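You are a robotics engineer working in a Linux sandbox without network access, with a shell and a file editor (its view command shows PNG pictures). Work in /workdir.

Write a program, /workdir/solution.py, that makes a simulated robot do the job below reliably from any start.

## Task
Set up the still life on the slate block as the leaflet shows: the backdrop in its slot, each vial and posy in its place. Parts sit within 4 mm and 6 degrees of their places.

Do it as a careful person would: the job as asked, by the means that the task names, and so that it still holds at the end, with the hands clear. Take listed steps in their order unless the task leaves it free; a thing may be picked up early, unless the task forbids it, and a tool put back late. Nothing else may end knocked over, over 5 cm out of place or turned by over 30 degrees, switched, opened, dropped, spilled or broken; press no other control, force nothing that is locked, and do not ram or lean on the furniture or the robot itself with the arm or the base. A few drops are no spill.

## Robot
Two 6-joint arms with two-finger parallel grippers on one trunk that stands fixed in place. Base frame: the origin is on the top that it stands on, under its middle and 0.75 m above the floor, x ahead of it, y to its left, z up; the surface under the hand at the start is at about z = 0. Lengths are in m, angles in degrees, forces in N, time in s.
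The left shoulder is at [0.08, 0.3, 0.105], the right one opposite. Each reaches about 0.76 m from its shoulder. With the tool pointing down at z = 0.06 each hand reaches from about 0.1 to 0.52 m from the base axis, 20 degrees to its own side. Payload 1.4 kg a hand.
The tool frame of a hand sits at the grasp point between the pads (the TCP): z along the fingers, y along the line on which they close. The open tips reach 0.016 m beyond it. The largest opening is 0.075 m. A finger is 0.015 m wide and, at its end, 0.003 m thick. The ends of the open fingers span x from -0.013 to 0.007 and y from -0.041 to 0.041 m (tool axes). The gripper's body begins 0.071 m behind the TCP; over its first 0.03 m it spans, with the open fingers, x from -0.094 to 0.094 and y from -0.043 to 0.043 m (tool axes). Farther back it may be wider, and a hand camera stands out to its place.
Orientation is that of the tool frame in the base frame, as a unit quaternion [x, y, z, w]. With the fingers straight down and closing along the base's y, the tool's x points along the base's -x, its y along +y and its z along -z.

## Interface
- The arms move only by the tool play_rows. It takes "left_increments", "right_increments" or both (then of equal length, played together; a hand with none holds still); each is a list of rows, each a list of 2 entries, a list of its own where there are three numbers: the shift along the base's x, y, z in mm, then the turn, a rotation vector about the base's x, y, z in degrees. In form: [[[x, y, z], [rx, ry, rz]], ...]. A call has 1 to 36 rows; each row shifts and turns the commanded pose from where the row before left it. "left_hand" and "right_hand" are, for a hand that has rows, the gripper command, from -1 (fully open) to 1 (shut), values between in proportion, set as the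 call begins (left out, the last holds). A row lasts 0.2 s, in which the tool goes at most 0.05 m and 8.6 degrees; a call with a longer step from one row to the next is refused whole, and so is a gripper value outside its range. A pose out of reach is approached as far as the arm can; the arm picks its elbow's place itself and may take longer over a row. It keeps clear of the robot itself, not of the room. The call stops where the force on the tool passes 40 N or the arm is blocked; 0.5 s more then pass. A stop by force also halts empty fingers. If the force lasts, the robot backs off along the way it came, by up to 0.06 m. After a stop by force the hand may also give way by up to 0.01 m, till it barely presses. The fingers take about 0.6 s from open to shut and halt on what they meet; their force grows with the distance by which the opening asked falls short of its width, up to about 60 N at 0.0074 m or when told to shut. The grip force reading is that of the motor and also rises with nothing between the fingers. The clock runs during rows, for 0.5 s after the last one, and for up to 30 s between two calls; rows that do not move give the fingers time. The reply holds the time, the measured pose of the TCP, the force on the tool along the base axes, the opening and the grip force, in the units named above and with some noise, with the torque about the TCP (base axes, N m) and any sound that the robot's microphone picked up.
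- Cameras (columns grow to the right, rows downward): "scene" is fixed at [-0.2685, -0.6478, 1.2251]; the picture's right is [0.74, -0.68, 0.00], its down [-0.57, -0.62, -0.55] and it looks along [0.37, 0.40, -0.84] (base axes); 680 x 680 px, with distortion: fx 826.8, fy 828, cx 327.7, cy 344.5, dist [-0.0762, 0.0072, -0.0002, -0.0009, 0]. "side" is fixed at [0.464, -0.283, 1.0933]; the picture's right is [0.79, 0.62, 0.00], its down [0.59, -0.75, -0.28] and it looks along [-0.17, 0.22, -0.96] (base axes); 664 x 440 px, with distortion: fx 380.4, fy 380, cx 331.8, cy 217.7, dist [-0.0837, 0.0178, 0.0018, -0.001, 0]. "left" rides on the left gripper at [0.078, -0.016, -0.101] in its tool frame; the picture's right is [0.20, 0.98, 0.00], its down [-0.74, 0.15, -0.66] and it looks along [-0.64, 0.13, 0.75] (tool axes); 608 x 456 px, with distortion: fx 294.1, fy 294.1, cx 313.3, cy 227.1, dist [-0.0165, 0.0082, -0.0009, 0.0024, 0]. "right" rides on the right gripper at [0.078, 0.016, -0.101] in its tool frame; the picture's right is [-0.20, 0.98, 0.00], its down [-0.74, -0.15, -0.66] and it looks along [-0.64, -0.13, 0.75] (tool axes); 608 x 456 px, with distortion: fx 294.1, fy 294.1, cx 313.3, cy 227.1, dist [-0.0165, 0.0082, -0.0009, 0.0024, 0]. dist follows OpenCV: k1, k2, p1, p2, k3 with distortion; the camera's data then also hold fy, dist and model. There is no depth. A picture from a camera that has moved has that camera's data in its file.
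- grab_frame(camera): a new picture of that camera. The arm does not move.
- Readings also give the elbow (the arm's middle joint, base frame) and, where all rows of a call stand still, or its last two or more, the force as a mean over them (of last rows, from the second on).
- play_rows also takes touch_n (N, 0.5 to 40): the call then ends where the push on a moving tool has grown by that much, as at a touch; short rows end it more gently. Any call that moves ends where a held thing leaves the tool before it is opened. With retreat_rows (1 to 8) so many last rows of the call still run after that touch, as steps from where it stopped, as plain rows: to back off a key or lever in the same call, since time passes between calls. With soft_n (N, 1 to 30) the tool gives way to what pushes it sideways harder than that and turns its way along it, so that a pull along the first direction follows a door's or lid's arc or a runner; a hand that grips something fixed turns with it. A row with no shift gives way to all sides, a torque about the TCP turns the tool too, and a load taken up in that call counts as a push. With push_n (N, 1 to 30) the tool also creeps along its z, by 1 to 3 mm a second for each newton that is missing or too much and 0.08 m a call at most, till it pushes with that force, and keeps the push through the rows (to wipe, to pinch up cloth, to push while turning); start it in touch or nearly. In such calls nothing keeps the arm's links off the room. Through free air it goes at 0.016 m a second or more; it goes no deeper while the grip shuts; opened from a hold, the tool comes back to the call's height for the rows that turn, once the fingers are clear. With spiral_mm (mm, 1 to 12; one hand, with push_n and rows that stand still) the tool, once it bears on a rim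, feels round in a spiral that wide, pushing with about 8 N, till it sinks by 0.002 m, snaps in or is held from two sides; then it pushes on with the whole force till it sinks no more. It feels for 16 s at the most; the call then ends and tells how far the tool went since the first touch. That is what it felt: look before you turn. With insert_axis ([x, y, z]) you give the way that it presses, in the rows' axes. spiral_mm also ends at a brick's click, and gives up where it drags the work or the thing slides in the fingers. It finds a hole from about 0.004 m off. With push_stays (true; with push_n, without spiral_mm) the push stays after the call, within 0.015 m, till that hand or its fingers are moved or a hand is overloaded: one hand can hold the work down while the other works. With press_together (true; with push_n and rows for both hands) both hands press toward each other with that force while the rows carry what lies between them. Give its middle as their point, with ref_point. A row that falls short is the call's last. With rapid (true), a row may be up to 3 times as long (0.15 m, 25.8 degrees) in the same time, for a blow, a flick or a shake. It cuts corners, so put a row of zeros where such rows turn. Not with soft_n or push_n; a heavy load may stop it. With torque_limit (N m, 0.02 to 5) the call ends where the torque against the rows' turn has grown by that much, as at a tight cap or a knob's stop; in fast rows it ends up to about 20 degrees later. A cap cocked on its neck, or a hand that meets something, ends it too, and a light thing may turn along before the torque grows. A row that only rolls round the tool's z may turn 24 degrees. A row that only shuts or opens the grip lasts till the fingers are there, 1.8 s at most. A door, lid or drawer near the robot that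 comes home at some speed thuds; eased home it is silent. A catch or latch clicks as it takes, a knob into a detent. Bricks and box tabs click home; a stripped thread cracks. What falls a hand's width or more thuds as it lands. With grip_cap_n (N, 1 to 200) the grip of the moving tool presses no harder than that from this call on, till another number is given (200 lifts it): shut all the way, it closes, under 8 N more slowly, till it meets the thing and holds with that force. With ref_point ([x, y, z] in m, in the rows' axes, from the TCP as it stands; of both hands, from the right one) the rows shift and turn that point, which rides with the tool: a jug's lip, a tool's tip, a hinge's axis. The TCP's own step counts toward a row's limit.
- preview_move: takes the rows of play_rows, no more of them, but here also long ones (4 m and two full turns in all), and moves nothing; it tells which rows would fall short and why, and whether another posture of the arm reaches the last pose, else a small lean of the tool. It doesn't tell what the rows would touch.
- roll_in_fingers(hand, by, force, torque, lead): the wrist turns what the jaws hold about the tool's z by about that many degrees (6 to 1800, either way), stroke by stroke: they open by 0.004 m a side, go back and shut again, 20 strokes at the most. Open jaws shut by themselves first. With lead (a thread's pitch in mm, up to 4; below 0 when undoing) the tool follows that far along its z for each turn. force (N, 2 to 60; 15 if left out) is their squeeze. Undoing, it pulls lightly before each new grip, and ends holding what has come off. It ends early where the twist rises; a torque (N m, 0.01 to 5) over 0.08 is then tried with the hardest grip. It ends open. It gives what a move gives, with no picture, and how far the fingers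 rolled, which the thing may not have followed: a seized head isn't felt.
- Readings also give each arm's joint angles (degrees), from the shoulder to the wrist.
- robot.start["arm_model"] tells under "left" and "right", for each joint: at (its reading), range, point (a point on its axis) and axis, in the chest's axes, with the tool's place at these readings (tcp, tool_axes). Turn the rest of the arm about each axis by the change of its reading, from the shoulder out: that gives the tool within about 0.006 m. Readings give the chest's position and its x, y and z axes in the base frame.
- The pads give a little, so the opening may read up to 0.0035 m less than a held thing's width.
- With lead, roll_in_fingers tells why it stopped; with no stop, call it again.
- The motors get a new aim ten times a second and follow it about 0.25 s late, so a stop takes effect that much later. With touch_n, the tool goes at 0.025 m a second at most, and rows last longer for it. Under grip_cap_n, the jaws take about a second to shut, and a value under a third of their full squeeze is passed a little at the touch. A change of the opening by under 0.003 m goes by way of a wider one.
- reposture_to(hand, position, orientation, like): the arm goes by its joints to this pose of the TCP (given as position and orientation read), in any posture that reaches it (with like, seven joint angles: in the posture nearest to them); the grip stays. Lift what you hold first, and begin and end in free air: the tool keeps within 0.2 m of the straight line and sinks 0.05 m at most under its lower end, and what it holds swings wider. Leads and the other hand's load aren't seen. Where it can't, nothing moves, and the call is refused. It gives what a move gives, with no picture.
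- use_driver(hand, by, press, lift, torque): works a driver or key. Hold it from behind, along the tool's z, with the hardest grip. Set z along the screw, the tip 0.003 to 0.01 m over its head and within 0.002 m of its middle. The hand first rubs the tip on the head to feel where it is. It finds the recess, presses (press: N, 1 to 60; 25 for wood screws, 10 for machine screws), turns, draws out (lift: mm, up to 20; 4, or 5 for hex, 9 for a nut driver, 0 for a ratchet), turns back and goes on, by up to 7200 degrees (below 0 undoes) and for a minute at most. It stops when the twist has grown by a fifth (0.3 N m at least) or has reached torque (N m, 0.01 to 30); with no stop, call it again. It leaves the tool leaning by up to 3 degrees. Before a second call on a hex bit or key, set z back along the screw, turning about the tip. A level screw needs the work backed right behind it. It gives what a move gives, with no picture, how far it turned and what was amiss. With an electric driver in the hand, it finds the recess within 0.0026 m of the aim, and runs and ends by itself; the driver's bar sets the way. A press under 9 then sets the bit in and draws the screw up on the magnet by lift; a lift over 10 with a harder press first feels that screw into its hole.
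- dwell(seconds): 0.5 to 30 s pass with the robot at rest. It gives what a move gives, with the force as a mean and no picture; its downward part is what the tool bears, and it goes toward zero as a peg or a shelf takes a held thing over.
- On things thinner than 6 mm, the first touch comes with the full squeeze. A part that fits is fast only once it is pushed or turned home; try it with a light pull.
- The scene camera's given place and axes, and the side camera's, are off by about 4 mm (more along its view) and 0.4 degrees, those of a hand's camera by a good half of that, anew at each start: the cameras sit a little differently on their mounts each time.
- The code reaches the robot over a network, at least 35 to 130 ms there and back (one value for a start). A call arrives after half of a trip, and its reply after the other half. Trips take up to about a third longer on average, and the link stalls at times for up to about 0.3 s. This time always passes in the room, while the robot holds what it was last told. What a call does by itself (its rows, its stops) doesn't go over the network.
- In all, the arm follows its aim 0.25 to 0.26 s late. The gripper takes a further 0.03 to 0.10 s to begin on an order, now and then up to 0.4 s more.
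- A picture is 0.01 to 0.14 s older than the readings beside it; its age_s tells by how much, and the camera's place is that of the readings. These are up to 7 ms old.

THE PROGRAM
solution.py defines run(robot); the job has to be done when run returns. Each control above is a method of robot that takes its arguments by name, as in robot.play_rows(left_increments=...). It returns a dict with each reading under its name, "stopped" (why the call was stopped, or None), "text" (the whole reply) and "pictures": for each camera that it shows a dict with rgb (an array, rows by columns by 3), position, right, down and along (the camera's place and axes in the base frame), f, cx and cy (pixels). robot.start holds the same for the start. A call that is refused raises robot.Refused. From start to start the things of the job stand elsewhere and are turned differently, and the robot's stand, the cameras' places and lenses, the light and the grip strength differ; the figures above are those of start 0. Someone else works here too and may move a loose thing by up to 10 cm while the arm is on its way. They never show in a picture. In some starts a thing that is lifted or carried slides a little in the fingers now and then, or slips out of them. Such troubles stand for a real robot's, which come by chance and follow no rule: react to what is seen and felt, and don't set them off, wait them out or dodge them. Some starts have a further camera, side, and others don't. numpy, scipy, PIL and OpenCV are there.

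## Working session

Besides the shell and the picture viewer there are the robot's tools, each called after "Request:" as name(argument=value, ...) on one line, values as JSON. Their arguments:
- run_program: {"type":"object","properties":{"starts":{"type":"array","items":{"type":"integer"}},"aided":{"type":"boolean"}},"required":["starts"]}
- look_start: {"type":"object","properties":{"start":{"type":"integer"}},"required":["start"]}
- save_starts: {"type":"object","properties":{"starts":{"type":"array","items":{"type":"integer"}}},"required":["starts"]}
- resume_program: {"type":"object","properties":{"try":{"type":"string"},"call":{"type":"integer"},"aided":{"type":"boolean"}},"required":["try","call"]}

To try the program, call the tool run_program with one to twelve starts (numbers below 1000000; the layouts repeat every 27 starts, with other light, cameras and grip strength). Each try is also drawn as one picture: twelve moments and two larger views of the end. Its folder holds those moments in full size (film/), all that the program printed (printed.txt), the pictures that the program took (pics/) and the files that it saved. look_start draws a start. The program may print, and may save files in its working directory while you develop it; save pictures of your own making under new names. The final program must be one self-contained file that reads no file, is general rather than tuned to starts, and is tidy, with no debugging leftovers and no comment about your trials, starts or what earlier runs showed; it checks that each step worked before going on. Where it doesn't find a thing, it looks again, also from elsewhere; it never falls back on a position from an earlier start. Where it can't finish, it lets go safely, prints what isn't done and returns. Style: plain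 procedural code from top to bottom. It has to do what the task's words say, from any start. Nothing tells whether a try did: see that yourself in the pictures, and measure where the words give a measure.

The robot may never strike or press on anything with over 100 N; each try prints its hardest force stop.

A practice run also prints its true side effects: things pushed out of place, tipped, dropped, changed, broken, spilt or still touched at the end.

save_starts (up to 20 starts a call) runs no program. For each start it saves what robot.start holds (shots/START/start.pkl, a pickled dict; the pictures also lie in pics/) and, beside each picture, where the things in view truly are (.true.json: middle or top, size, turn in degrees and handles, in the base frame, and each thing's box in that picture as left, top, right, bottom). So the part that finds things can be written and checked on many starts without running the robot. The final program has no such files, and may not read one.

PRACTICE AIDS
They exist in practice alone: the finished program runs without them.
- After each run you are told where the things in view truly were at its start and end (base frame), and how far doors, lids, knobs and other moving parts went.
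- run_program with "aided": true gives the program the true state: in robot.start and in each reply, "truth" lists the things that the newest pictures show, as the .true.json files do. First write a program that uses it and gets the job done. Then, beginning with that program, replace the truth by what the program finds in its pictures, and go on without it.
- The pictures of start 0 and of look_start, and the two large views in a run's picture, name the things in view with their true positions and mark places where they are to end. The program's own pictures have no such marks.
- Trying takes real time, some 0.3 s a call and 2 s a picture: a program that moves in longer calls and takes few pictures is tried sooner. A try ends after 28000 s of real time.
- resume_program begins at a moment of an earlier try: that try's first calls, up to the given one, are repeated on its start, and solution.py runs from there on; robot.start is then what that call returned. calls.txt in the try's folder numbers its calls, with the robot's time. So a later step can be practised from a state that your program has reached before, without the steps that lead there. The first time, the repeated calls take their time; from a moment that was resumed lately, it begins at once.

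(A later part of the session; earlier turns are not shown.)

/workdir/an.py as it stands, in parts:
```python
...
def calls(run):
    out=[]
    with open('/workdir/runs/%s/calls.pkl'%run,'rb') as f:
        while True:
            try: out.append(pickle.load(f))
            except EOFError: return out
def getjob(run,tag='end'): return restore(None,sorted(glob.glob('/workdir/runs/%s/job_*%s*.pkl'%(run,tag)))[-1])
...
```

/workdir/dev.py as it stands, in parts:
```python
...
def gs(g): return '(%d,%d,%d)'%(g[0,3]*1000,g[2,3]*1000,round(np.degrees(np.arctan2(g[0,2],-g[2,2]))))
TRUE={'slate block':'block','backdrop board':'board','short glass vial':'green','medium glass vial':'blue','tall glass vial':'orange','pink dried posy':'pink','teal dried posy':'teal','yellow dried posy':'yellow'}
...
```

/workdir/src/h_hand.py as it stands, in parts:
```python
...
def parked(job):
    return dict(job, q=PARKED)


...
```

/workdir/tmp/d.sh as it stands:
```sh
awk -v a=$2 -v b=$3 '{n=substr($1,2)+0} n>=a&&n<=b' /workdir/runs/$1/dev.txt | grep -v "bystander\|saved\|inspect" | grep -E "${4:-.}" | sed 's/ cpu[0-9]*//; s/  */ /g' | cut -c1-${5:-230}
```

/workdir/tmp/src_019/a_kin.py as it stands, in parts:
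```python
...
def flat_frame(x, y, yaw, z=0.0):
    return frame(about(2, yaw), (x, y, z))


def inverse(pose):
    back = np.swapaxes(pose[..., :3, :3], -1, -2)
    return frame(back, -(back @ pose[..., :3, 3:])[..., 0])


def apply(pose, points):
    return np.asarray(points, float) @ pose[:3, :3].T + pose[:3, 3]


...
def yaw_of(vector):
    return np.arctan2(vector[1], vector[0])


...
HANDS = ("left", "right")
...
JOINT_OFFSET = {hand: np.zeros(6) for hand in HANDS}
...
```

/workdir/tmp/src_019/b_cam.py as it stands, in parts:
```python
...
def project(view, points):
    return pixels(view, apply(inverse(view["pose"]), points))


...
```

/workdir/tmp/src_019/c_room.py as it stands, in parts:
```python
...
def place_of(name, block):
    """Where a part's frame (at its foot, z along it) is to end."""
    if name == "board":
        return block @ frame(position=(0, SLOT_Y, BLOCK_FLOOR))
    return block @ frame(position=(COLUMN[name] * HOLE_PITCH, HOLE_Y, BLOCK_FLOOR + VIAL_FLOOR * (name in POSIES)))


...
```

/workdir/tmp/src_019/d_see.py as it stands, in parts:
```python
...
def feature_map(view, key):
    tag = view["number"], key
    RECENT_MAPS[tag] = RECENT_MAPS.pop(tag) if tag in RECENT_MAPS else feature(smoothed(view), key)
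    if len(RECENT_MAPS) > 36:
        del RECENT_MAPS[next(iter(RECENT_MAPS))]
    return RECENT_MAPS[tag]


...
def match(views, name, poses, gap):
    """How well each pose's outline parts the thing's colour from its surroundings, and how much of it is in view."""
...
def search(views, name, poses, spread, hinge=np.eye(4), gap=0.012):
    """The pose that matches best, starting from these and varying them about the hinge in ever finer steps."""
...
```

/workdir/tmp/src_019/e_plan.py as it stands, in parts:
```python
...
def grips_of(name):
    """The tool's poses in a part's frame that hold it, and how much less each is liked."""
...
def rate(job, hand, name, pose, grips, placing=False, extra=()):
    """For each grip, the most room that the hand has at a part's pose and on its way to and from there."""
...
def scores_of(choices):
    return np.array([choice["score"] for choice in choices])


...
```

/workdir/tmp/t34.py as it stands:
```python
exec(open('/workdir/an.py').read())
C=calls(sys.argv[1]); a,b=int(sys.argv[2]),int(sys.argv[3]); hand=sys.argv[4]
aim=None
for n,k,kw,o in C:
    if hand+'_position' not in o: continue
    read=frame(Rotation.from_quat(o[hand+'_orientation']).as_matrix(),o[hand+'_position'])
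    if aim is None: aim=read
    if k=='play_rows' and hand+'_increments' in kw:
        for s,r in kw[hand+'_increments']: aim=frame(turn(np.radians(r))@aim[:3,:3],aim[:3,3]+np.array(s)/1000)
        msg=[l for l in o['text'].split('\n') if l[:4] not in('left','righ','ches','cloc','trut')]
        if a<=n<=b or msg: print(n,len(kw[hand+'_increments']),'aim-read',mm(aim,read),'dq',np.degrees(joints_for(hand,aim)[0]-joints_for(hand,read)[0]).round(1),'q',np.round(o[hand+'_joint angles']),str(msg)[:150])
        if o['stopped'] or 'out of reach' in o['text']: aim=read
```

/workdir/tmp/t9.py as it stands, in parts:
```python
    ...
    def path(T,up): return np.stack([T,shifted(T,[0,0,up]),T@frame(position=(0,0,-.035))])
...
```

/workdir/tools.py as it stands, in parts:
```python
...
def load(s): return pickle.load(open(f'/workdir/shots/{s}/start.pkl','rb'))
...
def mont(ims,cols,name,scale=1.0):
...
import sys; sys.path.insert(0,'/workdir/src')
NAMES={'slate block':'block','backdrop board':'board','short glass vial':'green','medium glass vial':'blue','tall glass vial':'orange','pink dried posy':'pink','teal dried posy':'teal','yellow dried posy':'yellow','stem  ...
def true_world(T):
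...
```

View /workdir/runs/020_start50/film.png

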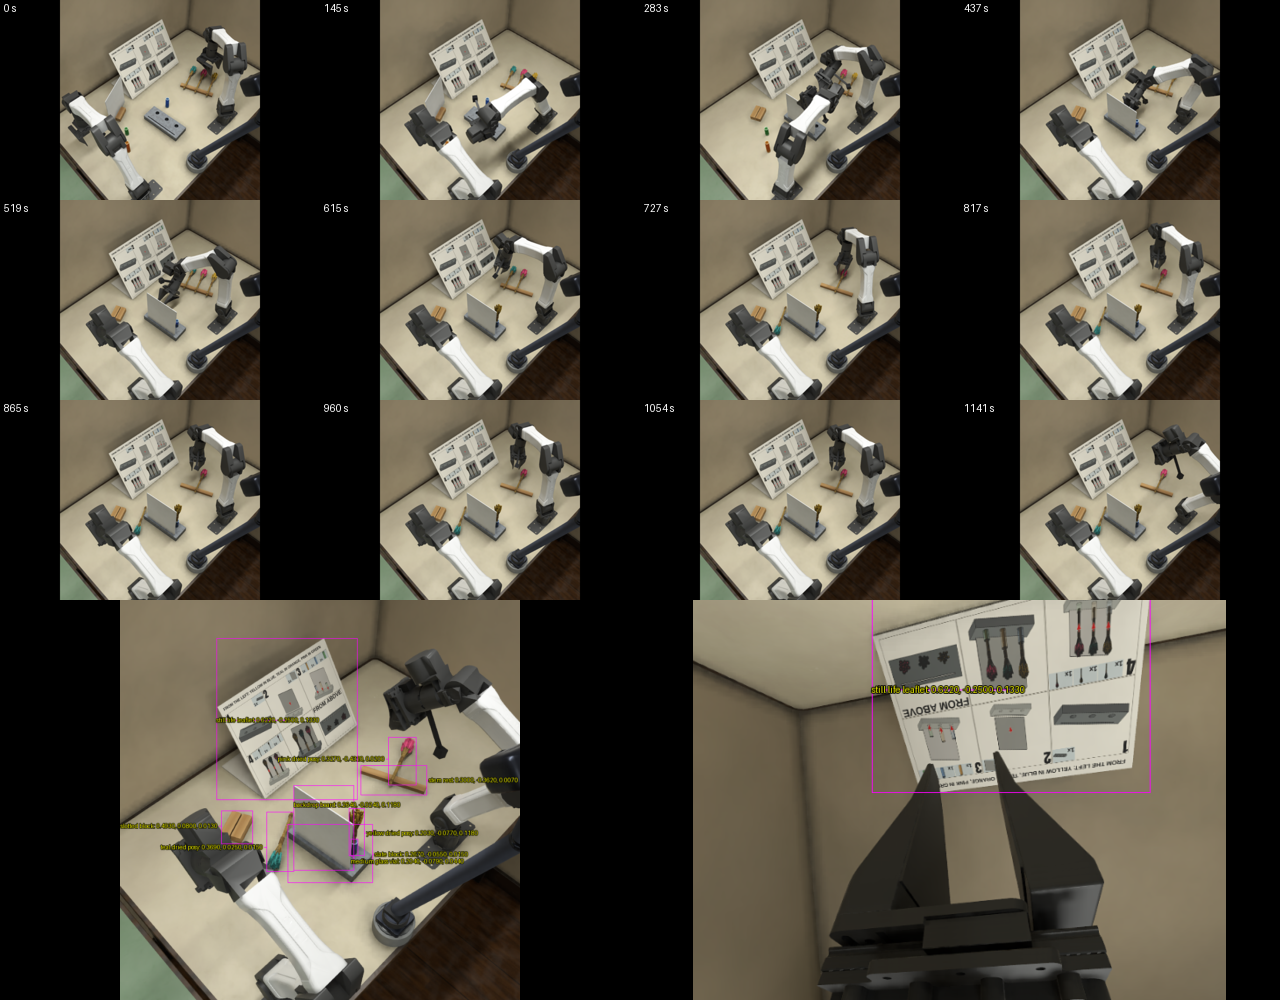

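```bash
cd /workdir && python tmp/t34.py 020_start50 322 360 right | cut -c1-260; python - <<'EOF'
exec(open('/workdir/an.py').read())
for n,k,kw,o in calls('020_start50'):
    if n in(326,): print([l for l in o['text'].split('\n') if not l.startswith(('left_','truth','chest'))])
EOF
sh tmp/d.sh 020_start56 420 470 "." 200 | head -40
```

```text
322 1 aim-read [ 0.9 -1.4  1.3 -0.2 -0.4 -0.1] dq [-0.1 -0.2 -0.  -0.2 -0.  -0.1] q [-19.  19.   0. 103.  50.  98.  51.] []
323 4 aim-read [ 1.  -1.4  1.2 -0.1 -0.3 -0.1] dq [-0.2 -0.1 -0.2 -0.1 -0.  -0.1] q [-19.  19.   0. 103.  50.  98.  51.] []
324 9 aim-read [ 1.3 -0.2  3.5 -0.3 -0.5 -0.1] dq [ 0.1 -0.4 -0.2  0.1 -0.1  0.2] q [-19.  18.   0.  98.  57.  98.  51.] []
325 28 aim-read [-2.9  0.5 12.7  0.7 -1.4  1.3] dq [ 0.1 -1.5 -0.5  0.5  0.6 -1. ] q [ 26.  17.   0.  72.  61.  84. -41.] []
326 27 aim-read [-37.4 -10.3 -11.1  -5.9   4.3   1.9] dq [3.6 1.  0.6 4.8 1.2 1.8] q [  62.   27.    0.   70.   78.   66. -108.] ['heard: thud, thud', 'stopped in row 24 (right hand): the held thing left the tool; the commanded pose is now the measured one']
332 2 aim-read [-2.3 -3.5 -1.2 -0.9  0.5 -0. ] dq [0.  0.  0.1 0.9 0.1 0.1] q [  62.   27.    0.   69.   77.   66. -108.] []
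333 7 aim-read [-5.2 -4.6 -7.5 -2.1  1.6 -0.2] dq [0.2 0.7 0.4 1.4 0.3 0.5] q [  60.   28.    0.   58.   86.   66. -111.] []
334 32 aim-read [-5.5 -5.4 -8.4  2.3 -1.3  0.7] dq [-5.8 -3.5  4.4 -2.5  6.3 -2.8] q [  6. -32.   0.  94.  71.  97.   5.] []
342 1 aim-read [-5.6 -5.4 -8.7  2.3 -1.2  0.7] dq [-5.8 -3.5  4.4 -2.4  6.3 -2.7] q [  6. -32.   0.  94.  71.  97.   5.] []
343 13 aim-read [-3.9 -4.5 -2.9  0.6 -3.1 -1.3] dq [-2.  -3.   4.2 -3.8  1.8 -0.5] q [-21.   9.   0.  90.  74.  91.  28.] []
347 8 aim-read [-5.2 -4.5 -7.3 -0.8 -2.4 -1.8] dq [-1.6 -2.6  4.8 -4.6  0.7  0. ] q [-33.  23.   0.  90.  75.  87.  37.] []
351 17 aim-read [-4.9 -5.1 -6.6 -0.7 -2.7 -1.5] dq [-1.7 -2.6  4.7 -4.7  0.8 -0.4] q [-32.  23.   0.  90.  75.  87.  37.] []
352 13 aim-read [-4.9 -4.8 -8.2 -0.6 -2.5 -1.5] dq [-1.7 -2.4  4.8 -4.8  0.9 -0.2] q [-33.  22.   0.  90.  74.  87.  37.] []
353 13 aim-read [-3.9 -5.7 -6.9 -0.6 -2.6 -1.5] dq [-1.7 -2.3  4.3 -4.5  0.9 -0.3] q [-33.  22.   0.  91.  73.  86.  37.] []
354 13 aim-read [-4.8 -5.  -7.5 -0.5 -2.6 -1.5] dq [-1.8 -2.4  4.6 -4.6  1.  -0.4] q [-33.  22.   0.  91.  74.  86.  37.] []
355 9 aim-read [ -6.   -3.9 -14.4  -0.1  -1.6  -1.4] dq [-1.6 -1.   4.7 -5.1  0.8 -0.3] q [-33.  22.   0.  98.  65.  86.  37.] []
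356 13 aim-read [-4.4 -4.5 -7.  -0.7 -2.6 -1.5] dq [-1.6 -2.2  4.3 -4.7  0.8 -0.2] q [-33.  24.   0.  98.  65.  86.  37.] []
357 13 aim-read [-4.9 -3.7 -7.4 -0.6 -2.7 -1.5] dq [-1.6 -2.4  4.7 -4.9  1.  -0.2] q [-33.  24.   0.  98.  65.  86.  37.] []
358 13 aim-read [-3.9 -4.4 -7.6 -0.6 -2.5 -1.5] dq [-1.6 -2.   4.2 -4.7  0.9 -0.1] q [-33.  23.   0.  99.  65.  86.  37.] []
359 13 aim-read [-4.1 -4.9 -7.7 -0.6 -2.5 -1.7] dq [-1.7 -2.   4.2 -4.7  0.9 -0. ] q [-32.  23.   0.  99.  65.  86.  37.] []
['clock: 643.0', 'right_position: [0.2332, 0.0894, 0.1284]', 'right_orientation: [0.974, -0.079, -0.175, -0.117]', 'right_contact_force: [0.0, -1.1, -1.6]', 'right_ft_torque: [0.01, 0.09, -0.01]', 'right_width: 0.0', 'right_grasp_force: 5.9', 'right_joint angles: [62.1, 27.4, 0.0, 69.5, 78.4, 66.1, -107.5]', 'right_elbow: [0.1261, -0.1751, 0.3392]', "right joints allow a turn about the tool's z of: [80.0, -10.0]", 'heard: thud, thud', 'stopped in row 24 (right hand): the held thing left the tool; the commanded pose is now the measured one']
[431 830s] gripped teal change [ 0. 0. -0. -0. -0. -0.] width 0.0054 miss [ 0.1 0.9 0.2 0.2 -0.1 0. ]
[440 842s] measured teal 2 in tool [-2.67 -0.52 -3.19 -0.24 0.01 -0.38] sd [6.66 0.94 5.04 0.67 1.57 0.64] firm true err [ 1.2 -0.8 3.2] tilt 84.8/85
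[440 842s] firm [-0.7 -1.59 -0.96 -0.21 -0. -0.41] true err [ 0.8 -1.8 0.2] tilt 84.8/85
[442 850s] down [-0. 0.2 2.3 -0. 0.1 -0.2] true err [ 1.1 -1.7 0.3] tilt 85.2/86
[452 865s] confirmed teal true err [ 0. -0.9 -0.4] tilt 85.3/85
[452 865s] PLAN teal 0.012 left (5,108,-50) None
[466 891s] gripped teal change [-0.1 0.7 0. 0.1 -0. 0.1] width 0.0053 miss [-0. -0.8 2.2 -0.3 -0.1 -0.1]
```

```bash
cd /workdir && sh tmp/d.sh 020_start56 200 510 "PLAN|TROUBLE|FOUND|try|confirmed|REVIEW" 200 | head -40; ls runs/020_start56/job*; ls runs/020_start56/film
```

```text
[205 426s] REVIEW board 3 [ 0.5 -0. 0.2] true [ 1.5 -0.6 0. ] tilt 0
[205 426s] PLAN blue 0.018 left (-1,57,60) None
[241 489s] REVIEW blue 2 [-0.2 0. -0.4] true [-0.1 0.8 0. ] tilt 0
[241 489s] PLAN orange 0.019 left (-2,78,-45) None
[276 549s] REVIEW orange 1 [0. 0. 0.] true [0.2 0.1 0. ] tilt 0
[276 549s] PLAN green 0.01 left (-2,46,-45) None
[314 629s] REVIEW green 1 [-0.2 -0. 0. ] true [ 0. 0.8 -0. ] tilt 0
[317 629s] REVIEW board 2 [ 0.4 -0. 0.2] true [ 0.6 -0.1 0. ] tilt 0
[317 629s] PLAN yellow 0.012 right (-5,99,125) [0.17 0.02 0.01]
[352 694s] confirmed yellow true err [ 0.9 0.2 -1. ] tilt 84.9/85
[352 694s] PLAN yellow 0.011 left (-6,104,82) None
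[395 775s] REVIEW yellow 4 [ 1.3 -2.2 -0.1] true [ 0.8 -1.9 0. ] tilt 2
[395 775s] PLAN teal 0.013 right (-5,99,125) [ 0.35 -0.28 0.01]
[405 789s] TROUBLE no longer seen where it was: pink posy ['work_on', 'bring', 'reach_and_grip', 'glance'] 
[410 792s] try pink [ 353. -427. 20.] [ 0.81 -0.59 0. ] [1, 1, 0, 1]
[410 792s] FOUND pink [ 352.21 -425.55 20.47] [ 0.81 -0.58 -0. ] true err [ 0.3 -2. 0.4] tilt 90.0/90
[418 805s] confirmed pink true err [ 1.6 -1. -0.3] tilt 89.9/90
[418 805s] PLAN teal 0.012 right (-5,99,125) [ 0.35 -0.29 0.01]
[452 865s] confirmed teal true err [ 0. -0.9 -0.4] tilt 85.3/85
[452 865s] PLAN teal 0.012 left (5,108,-50) None
[495 955s] REVIEW teal 5 [ 1.4 0.5 -0. ] true [1.5 0.6 0. ] tilt 0
[495 955s] TROUBLE no grip brings the pink posy to its place ['work_on', 'bring'] 
[497 966s] TROUBLE no grip brings the pink posy to its place ['work_on', 'bring'] 
[498 970s] TROUBLE no grip brings the pink posy to its place ['work_on', 'bring'] 
[499 975s] TROUBLE no grip brings the pink posy to its place ['work_on', 'bring'] 
[500 979s] TROUBLE no grip brings the pink posy to its place ['work_on', 'bring'] 
[501 984s] TROUBLE no grip brings the pink posy to its place ['work_on', 'bring'] 
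[502 988s] TROUBLE no grip brings the pink posy to its place ['work_on', 'bring'] 
[503 992s] TROUBLE no grip brings the pink posy to its place ['work_on', 'bring'] 
[504 996s] TROUBLE no grip brings the pink posy to its place ['work_on', 'bring'] 
[505 1000s] TROUBLE no grip brings the pink posy to its place ['work_on', 'bring'] 
[506 1005s] TROUBLE no grip brings the pink posy to its place ['work_on', 'bring'] 
runs/020_start56/job_061_cal.pkl
runs/020_start56/job_083_board.pkl
runs/020_start56/job_227_blue.pkl
runs/020_start56/job_263_orange.pkl
runs/020_start56/job_301_green.pkl
runs/020_start56/job_376_yellow.pkl
runs/020_start56/job_405_trouble.pkl
runs/020_start56/job_475_teal.pkl
runs/020_start56/job_495_trouble.pkl
runs/020_start56/job_497_trouble.pkl
runs/020_start56/job_498_trouble.pkl
runs/020_start56/job_499_trouble.pkl
runs/020_start56/job_500_trouble.pkl
runs/020_start56/job_501_trouble.pkl
runs/020_start56/job_502_trouble.pkl
runs/020_start56/job_503_trouble.pkl
runs/020_start56/job_504_trouble.pkl
runs/020_start56/job_505_trouble.pkl
runs/020_start56/job_506_end.pkl
runs/020_start56/job_506_trouble.pkl
00_0s.png
01_126s.png
02_276s.png
03_437s.png
04_520s.png
05_631s.png
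06_731s.png
07_787s.png
08_816s.png
09_857s.png
10_905s.png
11_1005s.png
```

View /workdir/runs/020_start56/film.png

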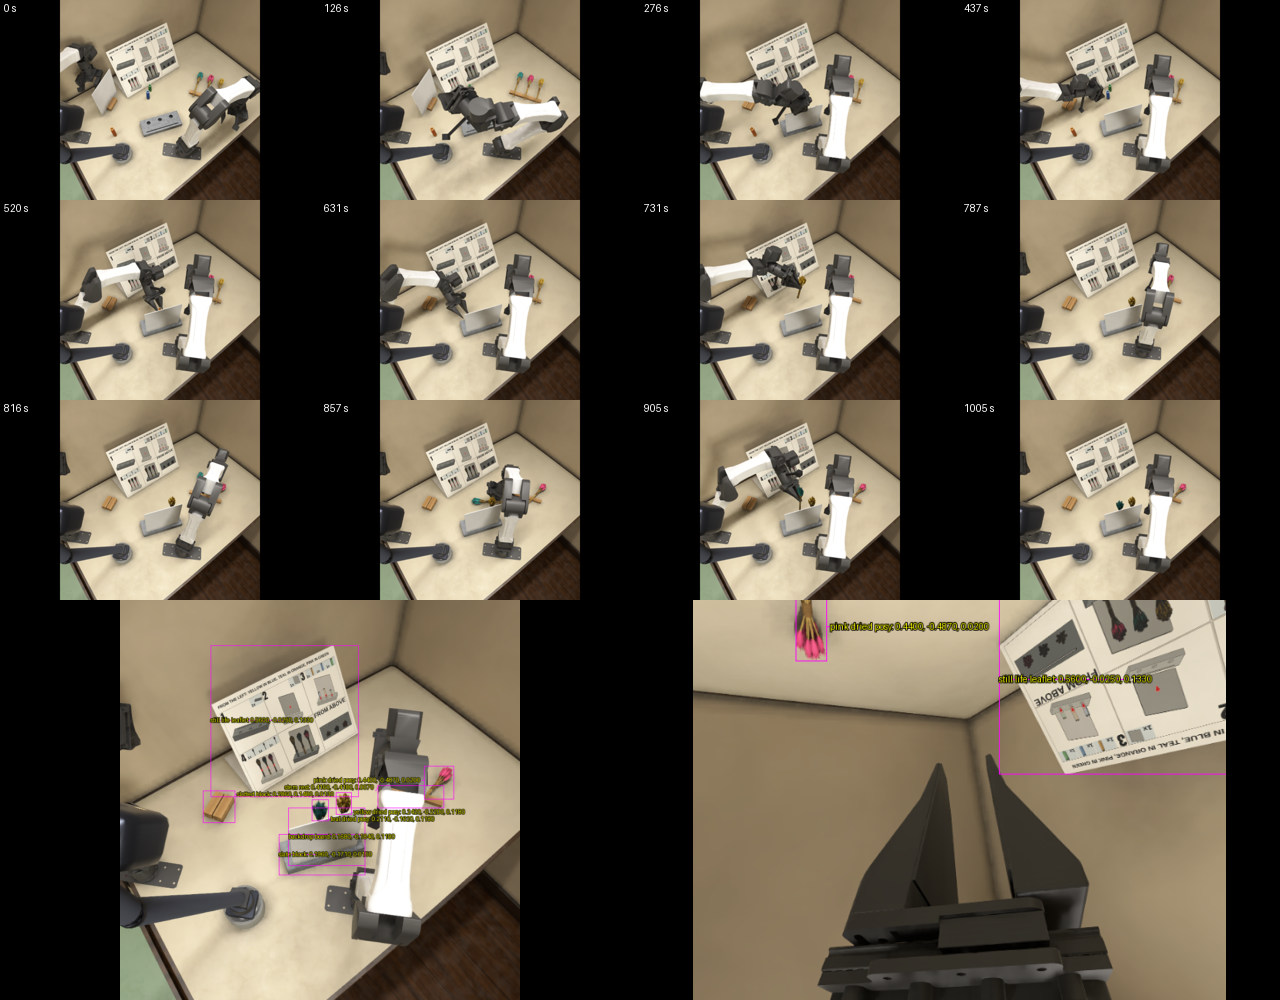

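```bash
cd /workdir && cat > tmp/t37.py <<'EOF'
exec(open('/workdir/an.py').read())
for run,tag in (('020_start56','495'),('020_start29','end')):
    job=parked(getjob(run,tag)); name='pink'
    grips,dis=grips_of(name)
    print({k:(v[:3,3]*1000).round().tolist()+[round(np.degrees(yaw_of(v[:3,0])))] for k,v in job['world'].items()})
    for hand in HANDS:
        for what,pose,pl in (('take',job['world'][name],False),('place',place_of(name,job['world']['block']),True)):
            s=scores_of(rate(job,hand,name,pose,grips,pl))
            print(hand,what,[(gs(grips[k]),float(round(s[k]*1000,1))) for k in np.argsort(-s)[:7] if s[k]>-.5])
    print(np.degrees(JOINT_OFFSET['left']),np.degrees(JOINT_OFFSET['right']))
EOF
python tmp/t37.py; grep "PLAN" runs/020_start29/dev.txt | tail -9
```

```text
{'table': [337.0, -204.0, 0.0, -45], 'block': [192.0, -172.0, -0.0, 116], 'leaflet': [560.0, -24.0, 0.0, -44], 'rest': [405.0, -455.0, 0.0, 53], 'board': [164.0, -185.0, 8.0, 116], 'holder': [282.0, 148.0, 0.0, -12], 'blue': [237.0, -222.0, 8.0, 116], 'orange': [208.0, -164.0, 8.0, 116], 'green': [180.0, -105.0, 8.0, 116], 'yellow': [236.0, -223.0, 13.0, 116], 'teal': [208.0, -163.0, 13.0, 116], 'pink': [351.0, -425.0, 20.0, -36]}
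left take []
left place [('(-6,104,82)', 21.0), ('(-6,82,72)', 20.7), ('(0,60,72)', 20.0), ('(5,83,-58)', 19.3), ('(-6,62,72)', 18.9), ('(-6,80,82)', 18.8), ('(6,82,-68)', 18.6)]
right take [('(-5,75,125)', 0.2), ('(-5,55,125)', 0.2), ('(-5,99,125)', 0.1), ('(-6,102,100)', -0.7), ('(-6,78,100)', -0.7), ('(-6,58,100)', -0.8), ('(-6,80,82)', -0.8)]
right place []
[ 0.19  0.44 -0.07  2.64 -1.28 -0.32] [ 0.39 -0.14 -0.1   1.29 -1.77  1.54]
{'table': [339.0, -210.0, 0.0, -45], 'block': [191.0, -174.0, -0.0, 116], 'leaflet': [557.0, -25.0, 0.0, -44], 'rest': [412.0, -421.0, 0.0, 166], 'board': [163.0, -187.0, 8.0, 116], 'holder': [280.0, 145.0, 0.0, -12], 'blue': [236.0, -225.0, 9.0, 116], 'orange': [207.0, -166.0, 8.0, 116], 'green': [178.0, -108.0, 8.0, 116], 'yellow': [235.0, -226.0, 13.0, 116], 'teal': [207.0, -166.0, 13.0, 116], 'pink': [177.0, -108.0, 13.0, 116]}
left take [('(-6,104,82)', 20.8), ('(-6,82,72)', 20.7), ('(0,104,82)', 20.1), ('(4,109,-42)', 20.0), ('(0,80,72)', 20.0), ('(5,108,-50)', 19.8), ('(0,104,-50)', 19.7)]
left place [('(-6,104,82)', 21.1), ('(-6,82,72)', 20.7), ('(0,60,72)', 20.0), ('(4,109,-42)', 19.6), ('(5,83,-58)', 19.4), ('(5,108,-50)', 19.3), ('(5,107,-58)', 19.0)]
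right take []
right place []
[ 0.23  0.68 -0.2   2.79 -1.24 -0.22] [ 0.46 -0.1   0.03  1.08 -1.72  1.68]
[220 477s cpu74] PLAN yellow 0.013 right (-5,99,125) [ 0.25 -0.04  0.01]
[255 540s cpu87] PLAN yellow 0.012 left (5,107,-58) None
[294 614s cpu96] PLAN yellow 0.014 left held None
[322 667s cpu104] PLAN teal 0.012 right (-6,102,100) [ 0.42 -0.15  0.01]
[357 732s cpu113] PLAN teal 0.012 left (5,107,-58) None
[396 811s cpu122] PLAN teal 0.014 left held None
[425 867s cpu131] PLAN pink 0.013 right (-5,99,125) [ 0.37 -0.2   0.01]
[460 926s cpu138] PLAN pink 0.014 left (4,109,-42) None
[498 993s cpu149] PLAN pink 0.014 left held None
```

```bash
cd /workdir && grep "bystander rest" runs/020_start56/dev.txt | sed 's/  */ /g'; python - <<'EOF'
import glob,re,numpy as np
for nm in('rest','leaflet'):
    R=[]
    for f in sorted(glob.glob('/workdir/runs/0[12]*/dev.txt')):
        for l in open(f):
            m=re.search(r'bystander %s (\S+) \[(.*?)\] \[(.*?)\]'%nm,l)
            if m: R.append((float(m.group(1)),float(m.group(2)),*map(float,m.group(3).split()),f.split('/')[3],l.split()[0]))
    A=np.array([r[:5] for r in R]); print(nm,len(A),np.percentile(A[:,0],[1,5,25,50,75]).round(2),np.percentile(A[:,1],[1,5,25,50,75]).round(2))
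    for r in R:
        if r[0]>1.6*r[1]+.05: print('   ',r)
    far=[r[0] for r in R if np.hypot(r[2],r[3])>25 or abs(r[4])>10]; print('far scores',len(far),np.sort(far)[-10:])
EOF
```

```text
[61 190s cpu32] bystander rest 0.22 [0.13] [-17.9 -67.5 0.4]
[205 426s cpu52] bystander rest 0.22 [0.23] [33.5 -5.9 -1.4]
[241 489s cpu60] bystander rest 0.23 [0.07] [ 15.9 -58.4 -2.2]
[276 549s cpu67] bystander rest 0.24 [0.08] [-16.4 -50.2 -2.3]
[317 629s cpu77] bystander rest 0.23 [0.08] [-16.4 -50.9 -2.1]
[352 694s cpu88] bystander rest 0.22 [0.16] [-2.7 1.9 -0.4]
[395 775s cpu101] bystander rest 0.27 [0.28] [-2.1 0.9 1.2]
[418 805s cpu108] bystander rest 0.2 [-0.01] [-38.1 -19.4 -25.1]
[452 865s cpu122] bystander rest 0.22 [0.17] [ 25.3 -34.5 4.7]
[495 955s cpu134] bystander rest 0.23 [0.16] [ 47.8 -35.7 1.4]
[497 966s cpu137] bystander rest 0.26 [0.16] [ 38.8 -26.9 4.7]
[498 970s cpu139] bystander rest 0.26 [0.16] [ 38.5 -26.8 4.7]
[499 975s cpu141] bystander rest 0.26 [0.16] [ 38.6 -26.9 4.8]
[500 979s cpu143] bystander rest 0.25 [0.16] [ 38.7 -27.8 5.4]
[501 984s cpu146] bystander rest 0.26 [0.16] [ 38.8 -27. 4.8]
[502 988s cpu148] bystander rest 0.26 [0.16] [ 39. -27.3 4.9]
[503 992s cpu150] bystander rest 0.26 [0.16] [ 38.7 -26.9 4.8]
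[504 996s cpu152] bystander rest 0.26 [0.16] [ 38.7 -26.7 4.6]
[505 1000s cpu154] bystander rest 0.26 [0.16] [ 38.8 -27.2 4.9]
[506 1005s cpu157] bystander rest 0.26 [0.16] [ 39.1 -27.4 4.9]
rest 331 [0.14 0.2  0.29 0.36 0.46] [0.03 0.16 0.32 0.42 0.54]
    (0.14, 0.0, -11.8, -136.4, -4.1, '016_start51', '[215')
    (0.18, 0.04, -68.0, 87.1, 1.6, '016_start51', '[306')
    (0.14, 0.05, 126.1, -54.3, -1.6, '016_start51', '[412')
    (0.13, 0.03, 29.8, 171.6, -27.2, '016_start51', '[540')
    (0.16, 0.0, 38.3, 145.9, 28.6, '016_start51', '[631')
    (0.23, 0.07, 15.9, -58.4, -2.2, '020_start56', '[241')
    (0.24, 0.08, -16.4, -50.2, -2.3, '020_start56', '[276')
    (0.23, 0.08, -16.4, -50.9, -2.1, '020_start56', '[317')
    (0.2, -0.01, -38.1, -19.4, -25.1, '020_start56', '[418')
far scores 40 [0.26 0.26 0.26 0.26 0.27 0.28 0.3  0.3  0.32 0.33]
leaflet 331 [0.48 0.55 0.63 0.68 0.73] [0.48 0.55 0.66 0.7  0.74]
far scores 0 []
```

```bash
cd /workdir && cat > tmp/t38.py <<'EOF'
exec(open('/workdir/an.py').read())
import tools
for run in sorted(glob.glob('/workdir/runs/0*')):
    run=os.path.basename(run)
    try: C=calls(run)
    except Exception: continue
    last={}; out=[]
    for n,k,kw,o in C:
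        for t in o.get('truth') or []:
            nm=t['name']; c=np.array(t['centre'])
            if nm=='slotted block' and c[1]>.5: continue
            if nm in last:
                p,y,m=last[nm]
                if abs(p[2]-c[2])<.003 and .02<np.linalg.norm(c-p)<.13 and c[2]<({'backdrop board':.117,'still life leaflet':.14}.get(nm,.046)) and n-m<40:
                    out.append('%s@%d-%d %s yaw%+d'%(TRUE.get(nm,nm),m,n,((c-p)[:2]*1000).round(),(t['yaw']-y+180)%360-180))
            last[nm]=c,t['yaw'],n
    e=''
    if glob.glob('/workdir/runs/%s/job_*cal*'%run) and run>'015':
        job=pickle.load(open(glob.glob('/workdir/runs/%s/job_*cal*'%run)[0],'rb'))[0]
        T=[t for n,k,kw,o in C[:70] for t in o.get('truth') or [] if t['name']=='stem rest']
        if T:
            r=job['world']['rest']; e='rest err %s %d'%((apply(inverse(r),T[-1]['centre'])[:2]*1000).round(),(T[-1]['yaw']-np.degrees(yaw_of(r[:3,0]))+90)%180-90)
    if out or e: print(run[1:].replace('_start','s'),len(C),out,e)
EOF
python tmp/t38.py
```

```text
14s0 525 ['block@33-34 [52. 44.] yaw+1'] 
14s26 772 ['block@524-525 [-7. 19.] yaw+6', 'blue@524-525 [-6. 25.] yaw+6'] 
14s6 777 ['pink@463-464 [-39.  37.] yaw+63', 'green@684-685 [ -1. -23.] yaw-6'] 
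16s28 565 [] rest err [-2.  3.] 0
16s30 674 [] rest err [-5. -3.] 0
16s31 503 [] rest err [-3.  1.] -2
16s33 690 [] rest err [-1.  3.] 0
16s34 528 [] rest err [-6. -3.] 0
16s35 466 [] rest err [2. 1.] 0
16s40 41 ['block@27-28 [12. 55.] yaw-1'] 
16s51 806 [] rest err [1. 1.] 0
16s52 555 [] rest err [ 4. -6.] 0
17s34 208 ['block@45-46 [ 4. 59.] yaw+0'] rest err [-5. -3.] 0
17s35 167 [] rest err [3. 0.] 0
18s55 304 [] rest err [-2.  1.] 0
18s58 322 [] rest err [-2. -0.] 0
18s60 372 ['block@44-45 [37. 81.] yaw+0'] rest err [ 2. -1.] 0
18s61 306 [] rest err [-9. -2.] 0
18s62 327 [] rest err [ 1. -2.] 0
18s79 338 [] rest err [ 1. -5.] 0
19s29 735 [] rest err [-1. -3.] -1
19s32 556 [] rest err [-5. -3.] 0
19s36 636 [] rest err [-1.  7.] 1
19s37 444 ['pink@308-309 [-64. -17.] yaw+72'] rest err [ 1. -7.] 0
19s39 530 [] rest err [ 1. -1.] 0
19s40 545 [] rest err [-1. -2.] 0
19s42 496 [] rest err [ 2. -2.] 0
19s43 627 [] rest err [ 0. -4.] 1
19s44 496 [] rest err [ 1. -5.] 0
20s29 553 [] rest err [-3. -4.] 0
20s43 614 [] rest err [-0. -5.] 1
20s45 454 [] rest err [0. 4.] 0
20s46 602 [] rest err [0. 3.] 0
20s47 519 [] rest err [-1. -6.] 0
20s48 560 [] rest err [ 1. -3.] 0
20s50 560 [] rest err [-4.  2.] 0
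20s56 506 ['pink@401-402 [-49. -51.] yaw-110'] rest err [11. 30.] 87
```

```bash
cd /workdir && cat > tmp/t39.py <<'EOF'
exec(open('/workdir/an.py').read())
ims=[]
for run in sys.argv[1:]:
    job=getjob(run,'cal'); C=calls(run)
    T=[t for n,k,kw,o in C[:70] for t in o.get('truth') or [] if t['name']=='stem rest'][-1]
    r=flat_frame(*T['centre'][:2],np.radians(T['yaw']))
    vs=[v for v in job['views'][:12] if match([v],'rest',r[None],.008)[1][0]>.6][:3]
    for v in vs:
        c=project(v,r[None,:3,3])[0]; k=1.5; A=np.array([[k,0,130-k*c[0]],[0,k,130-k*c[1]]])
        a=cv2.warpAffine(v['rgb'],A,(260,260)); cv2.putText(a,'%s %s %.2f'%(run[-2:],v['name'],match([v],'rest',r[None],.008)[0][0]),(2,12),0,.42,(255,0,0),1)
        ims+=[a,cv2.warpAffine(np.dstack([(feature_map(v,'wood')*255).astype(np.uint8)]*3),A,(260,260))]
mont(ims,6,'ov.png')
EOF
python tmp/t39.py 020_start56 016_start51 020_start29
```

```text
(no output)
```

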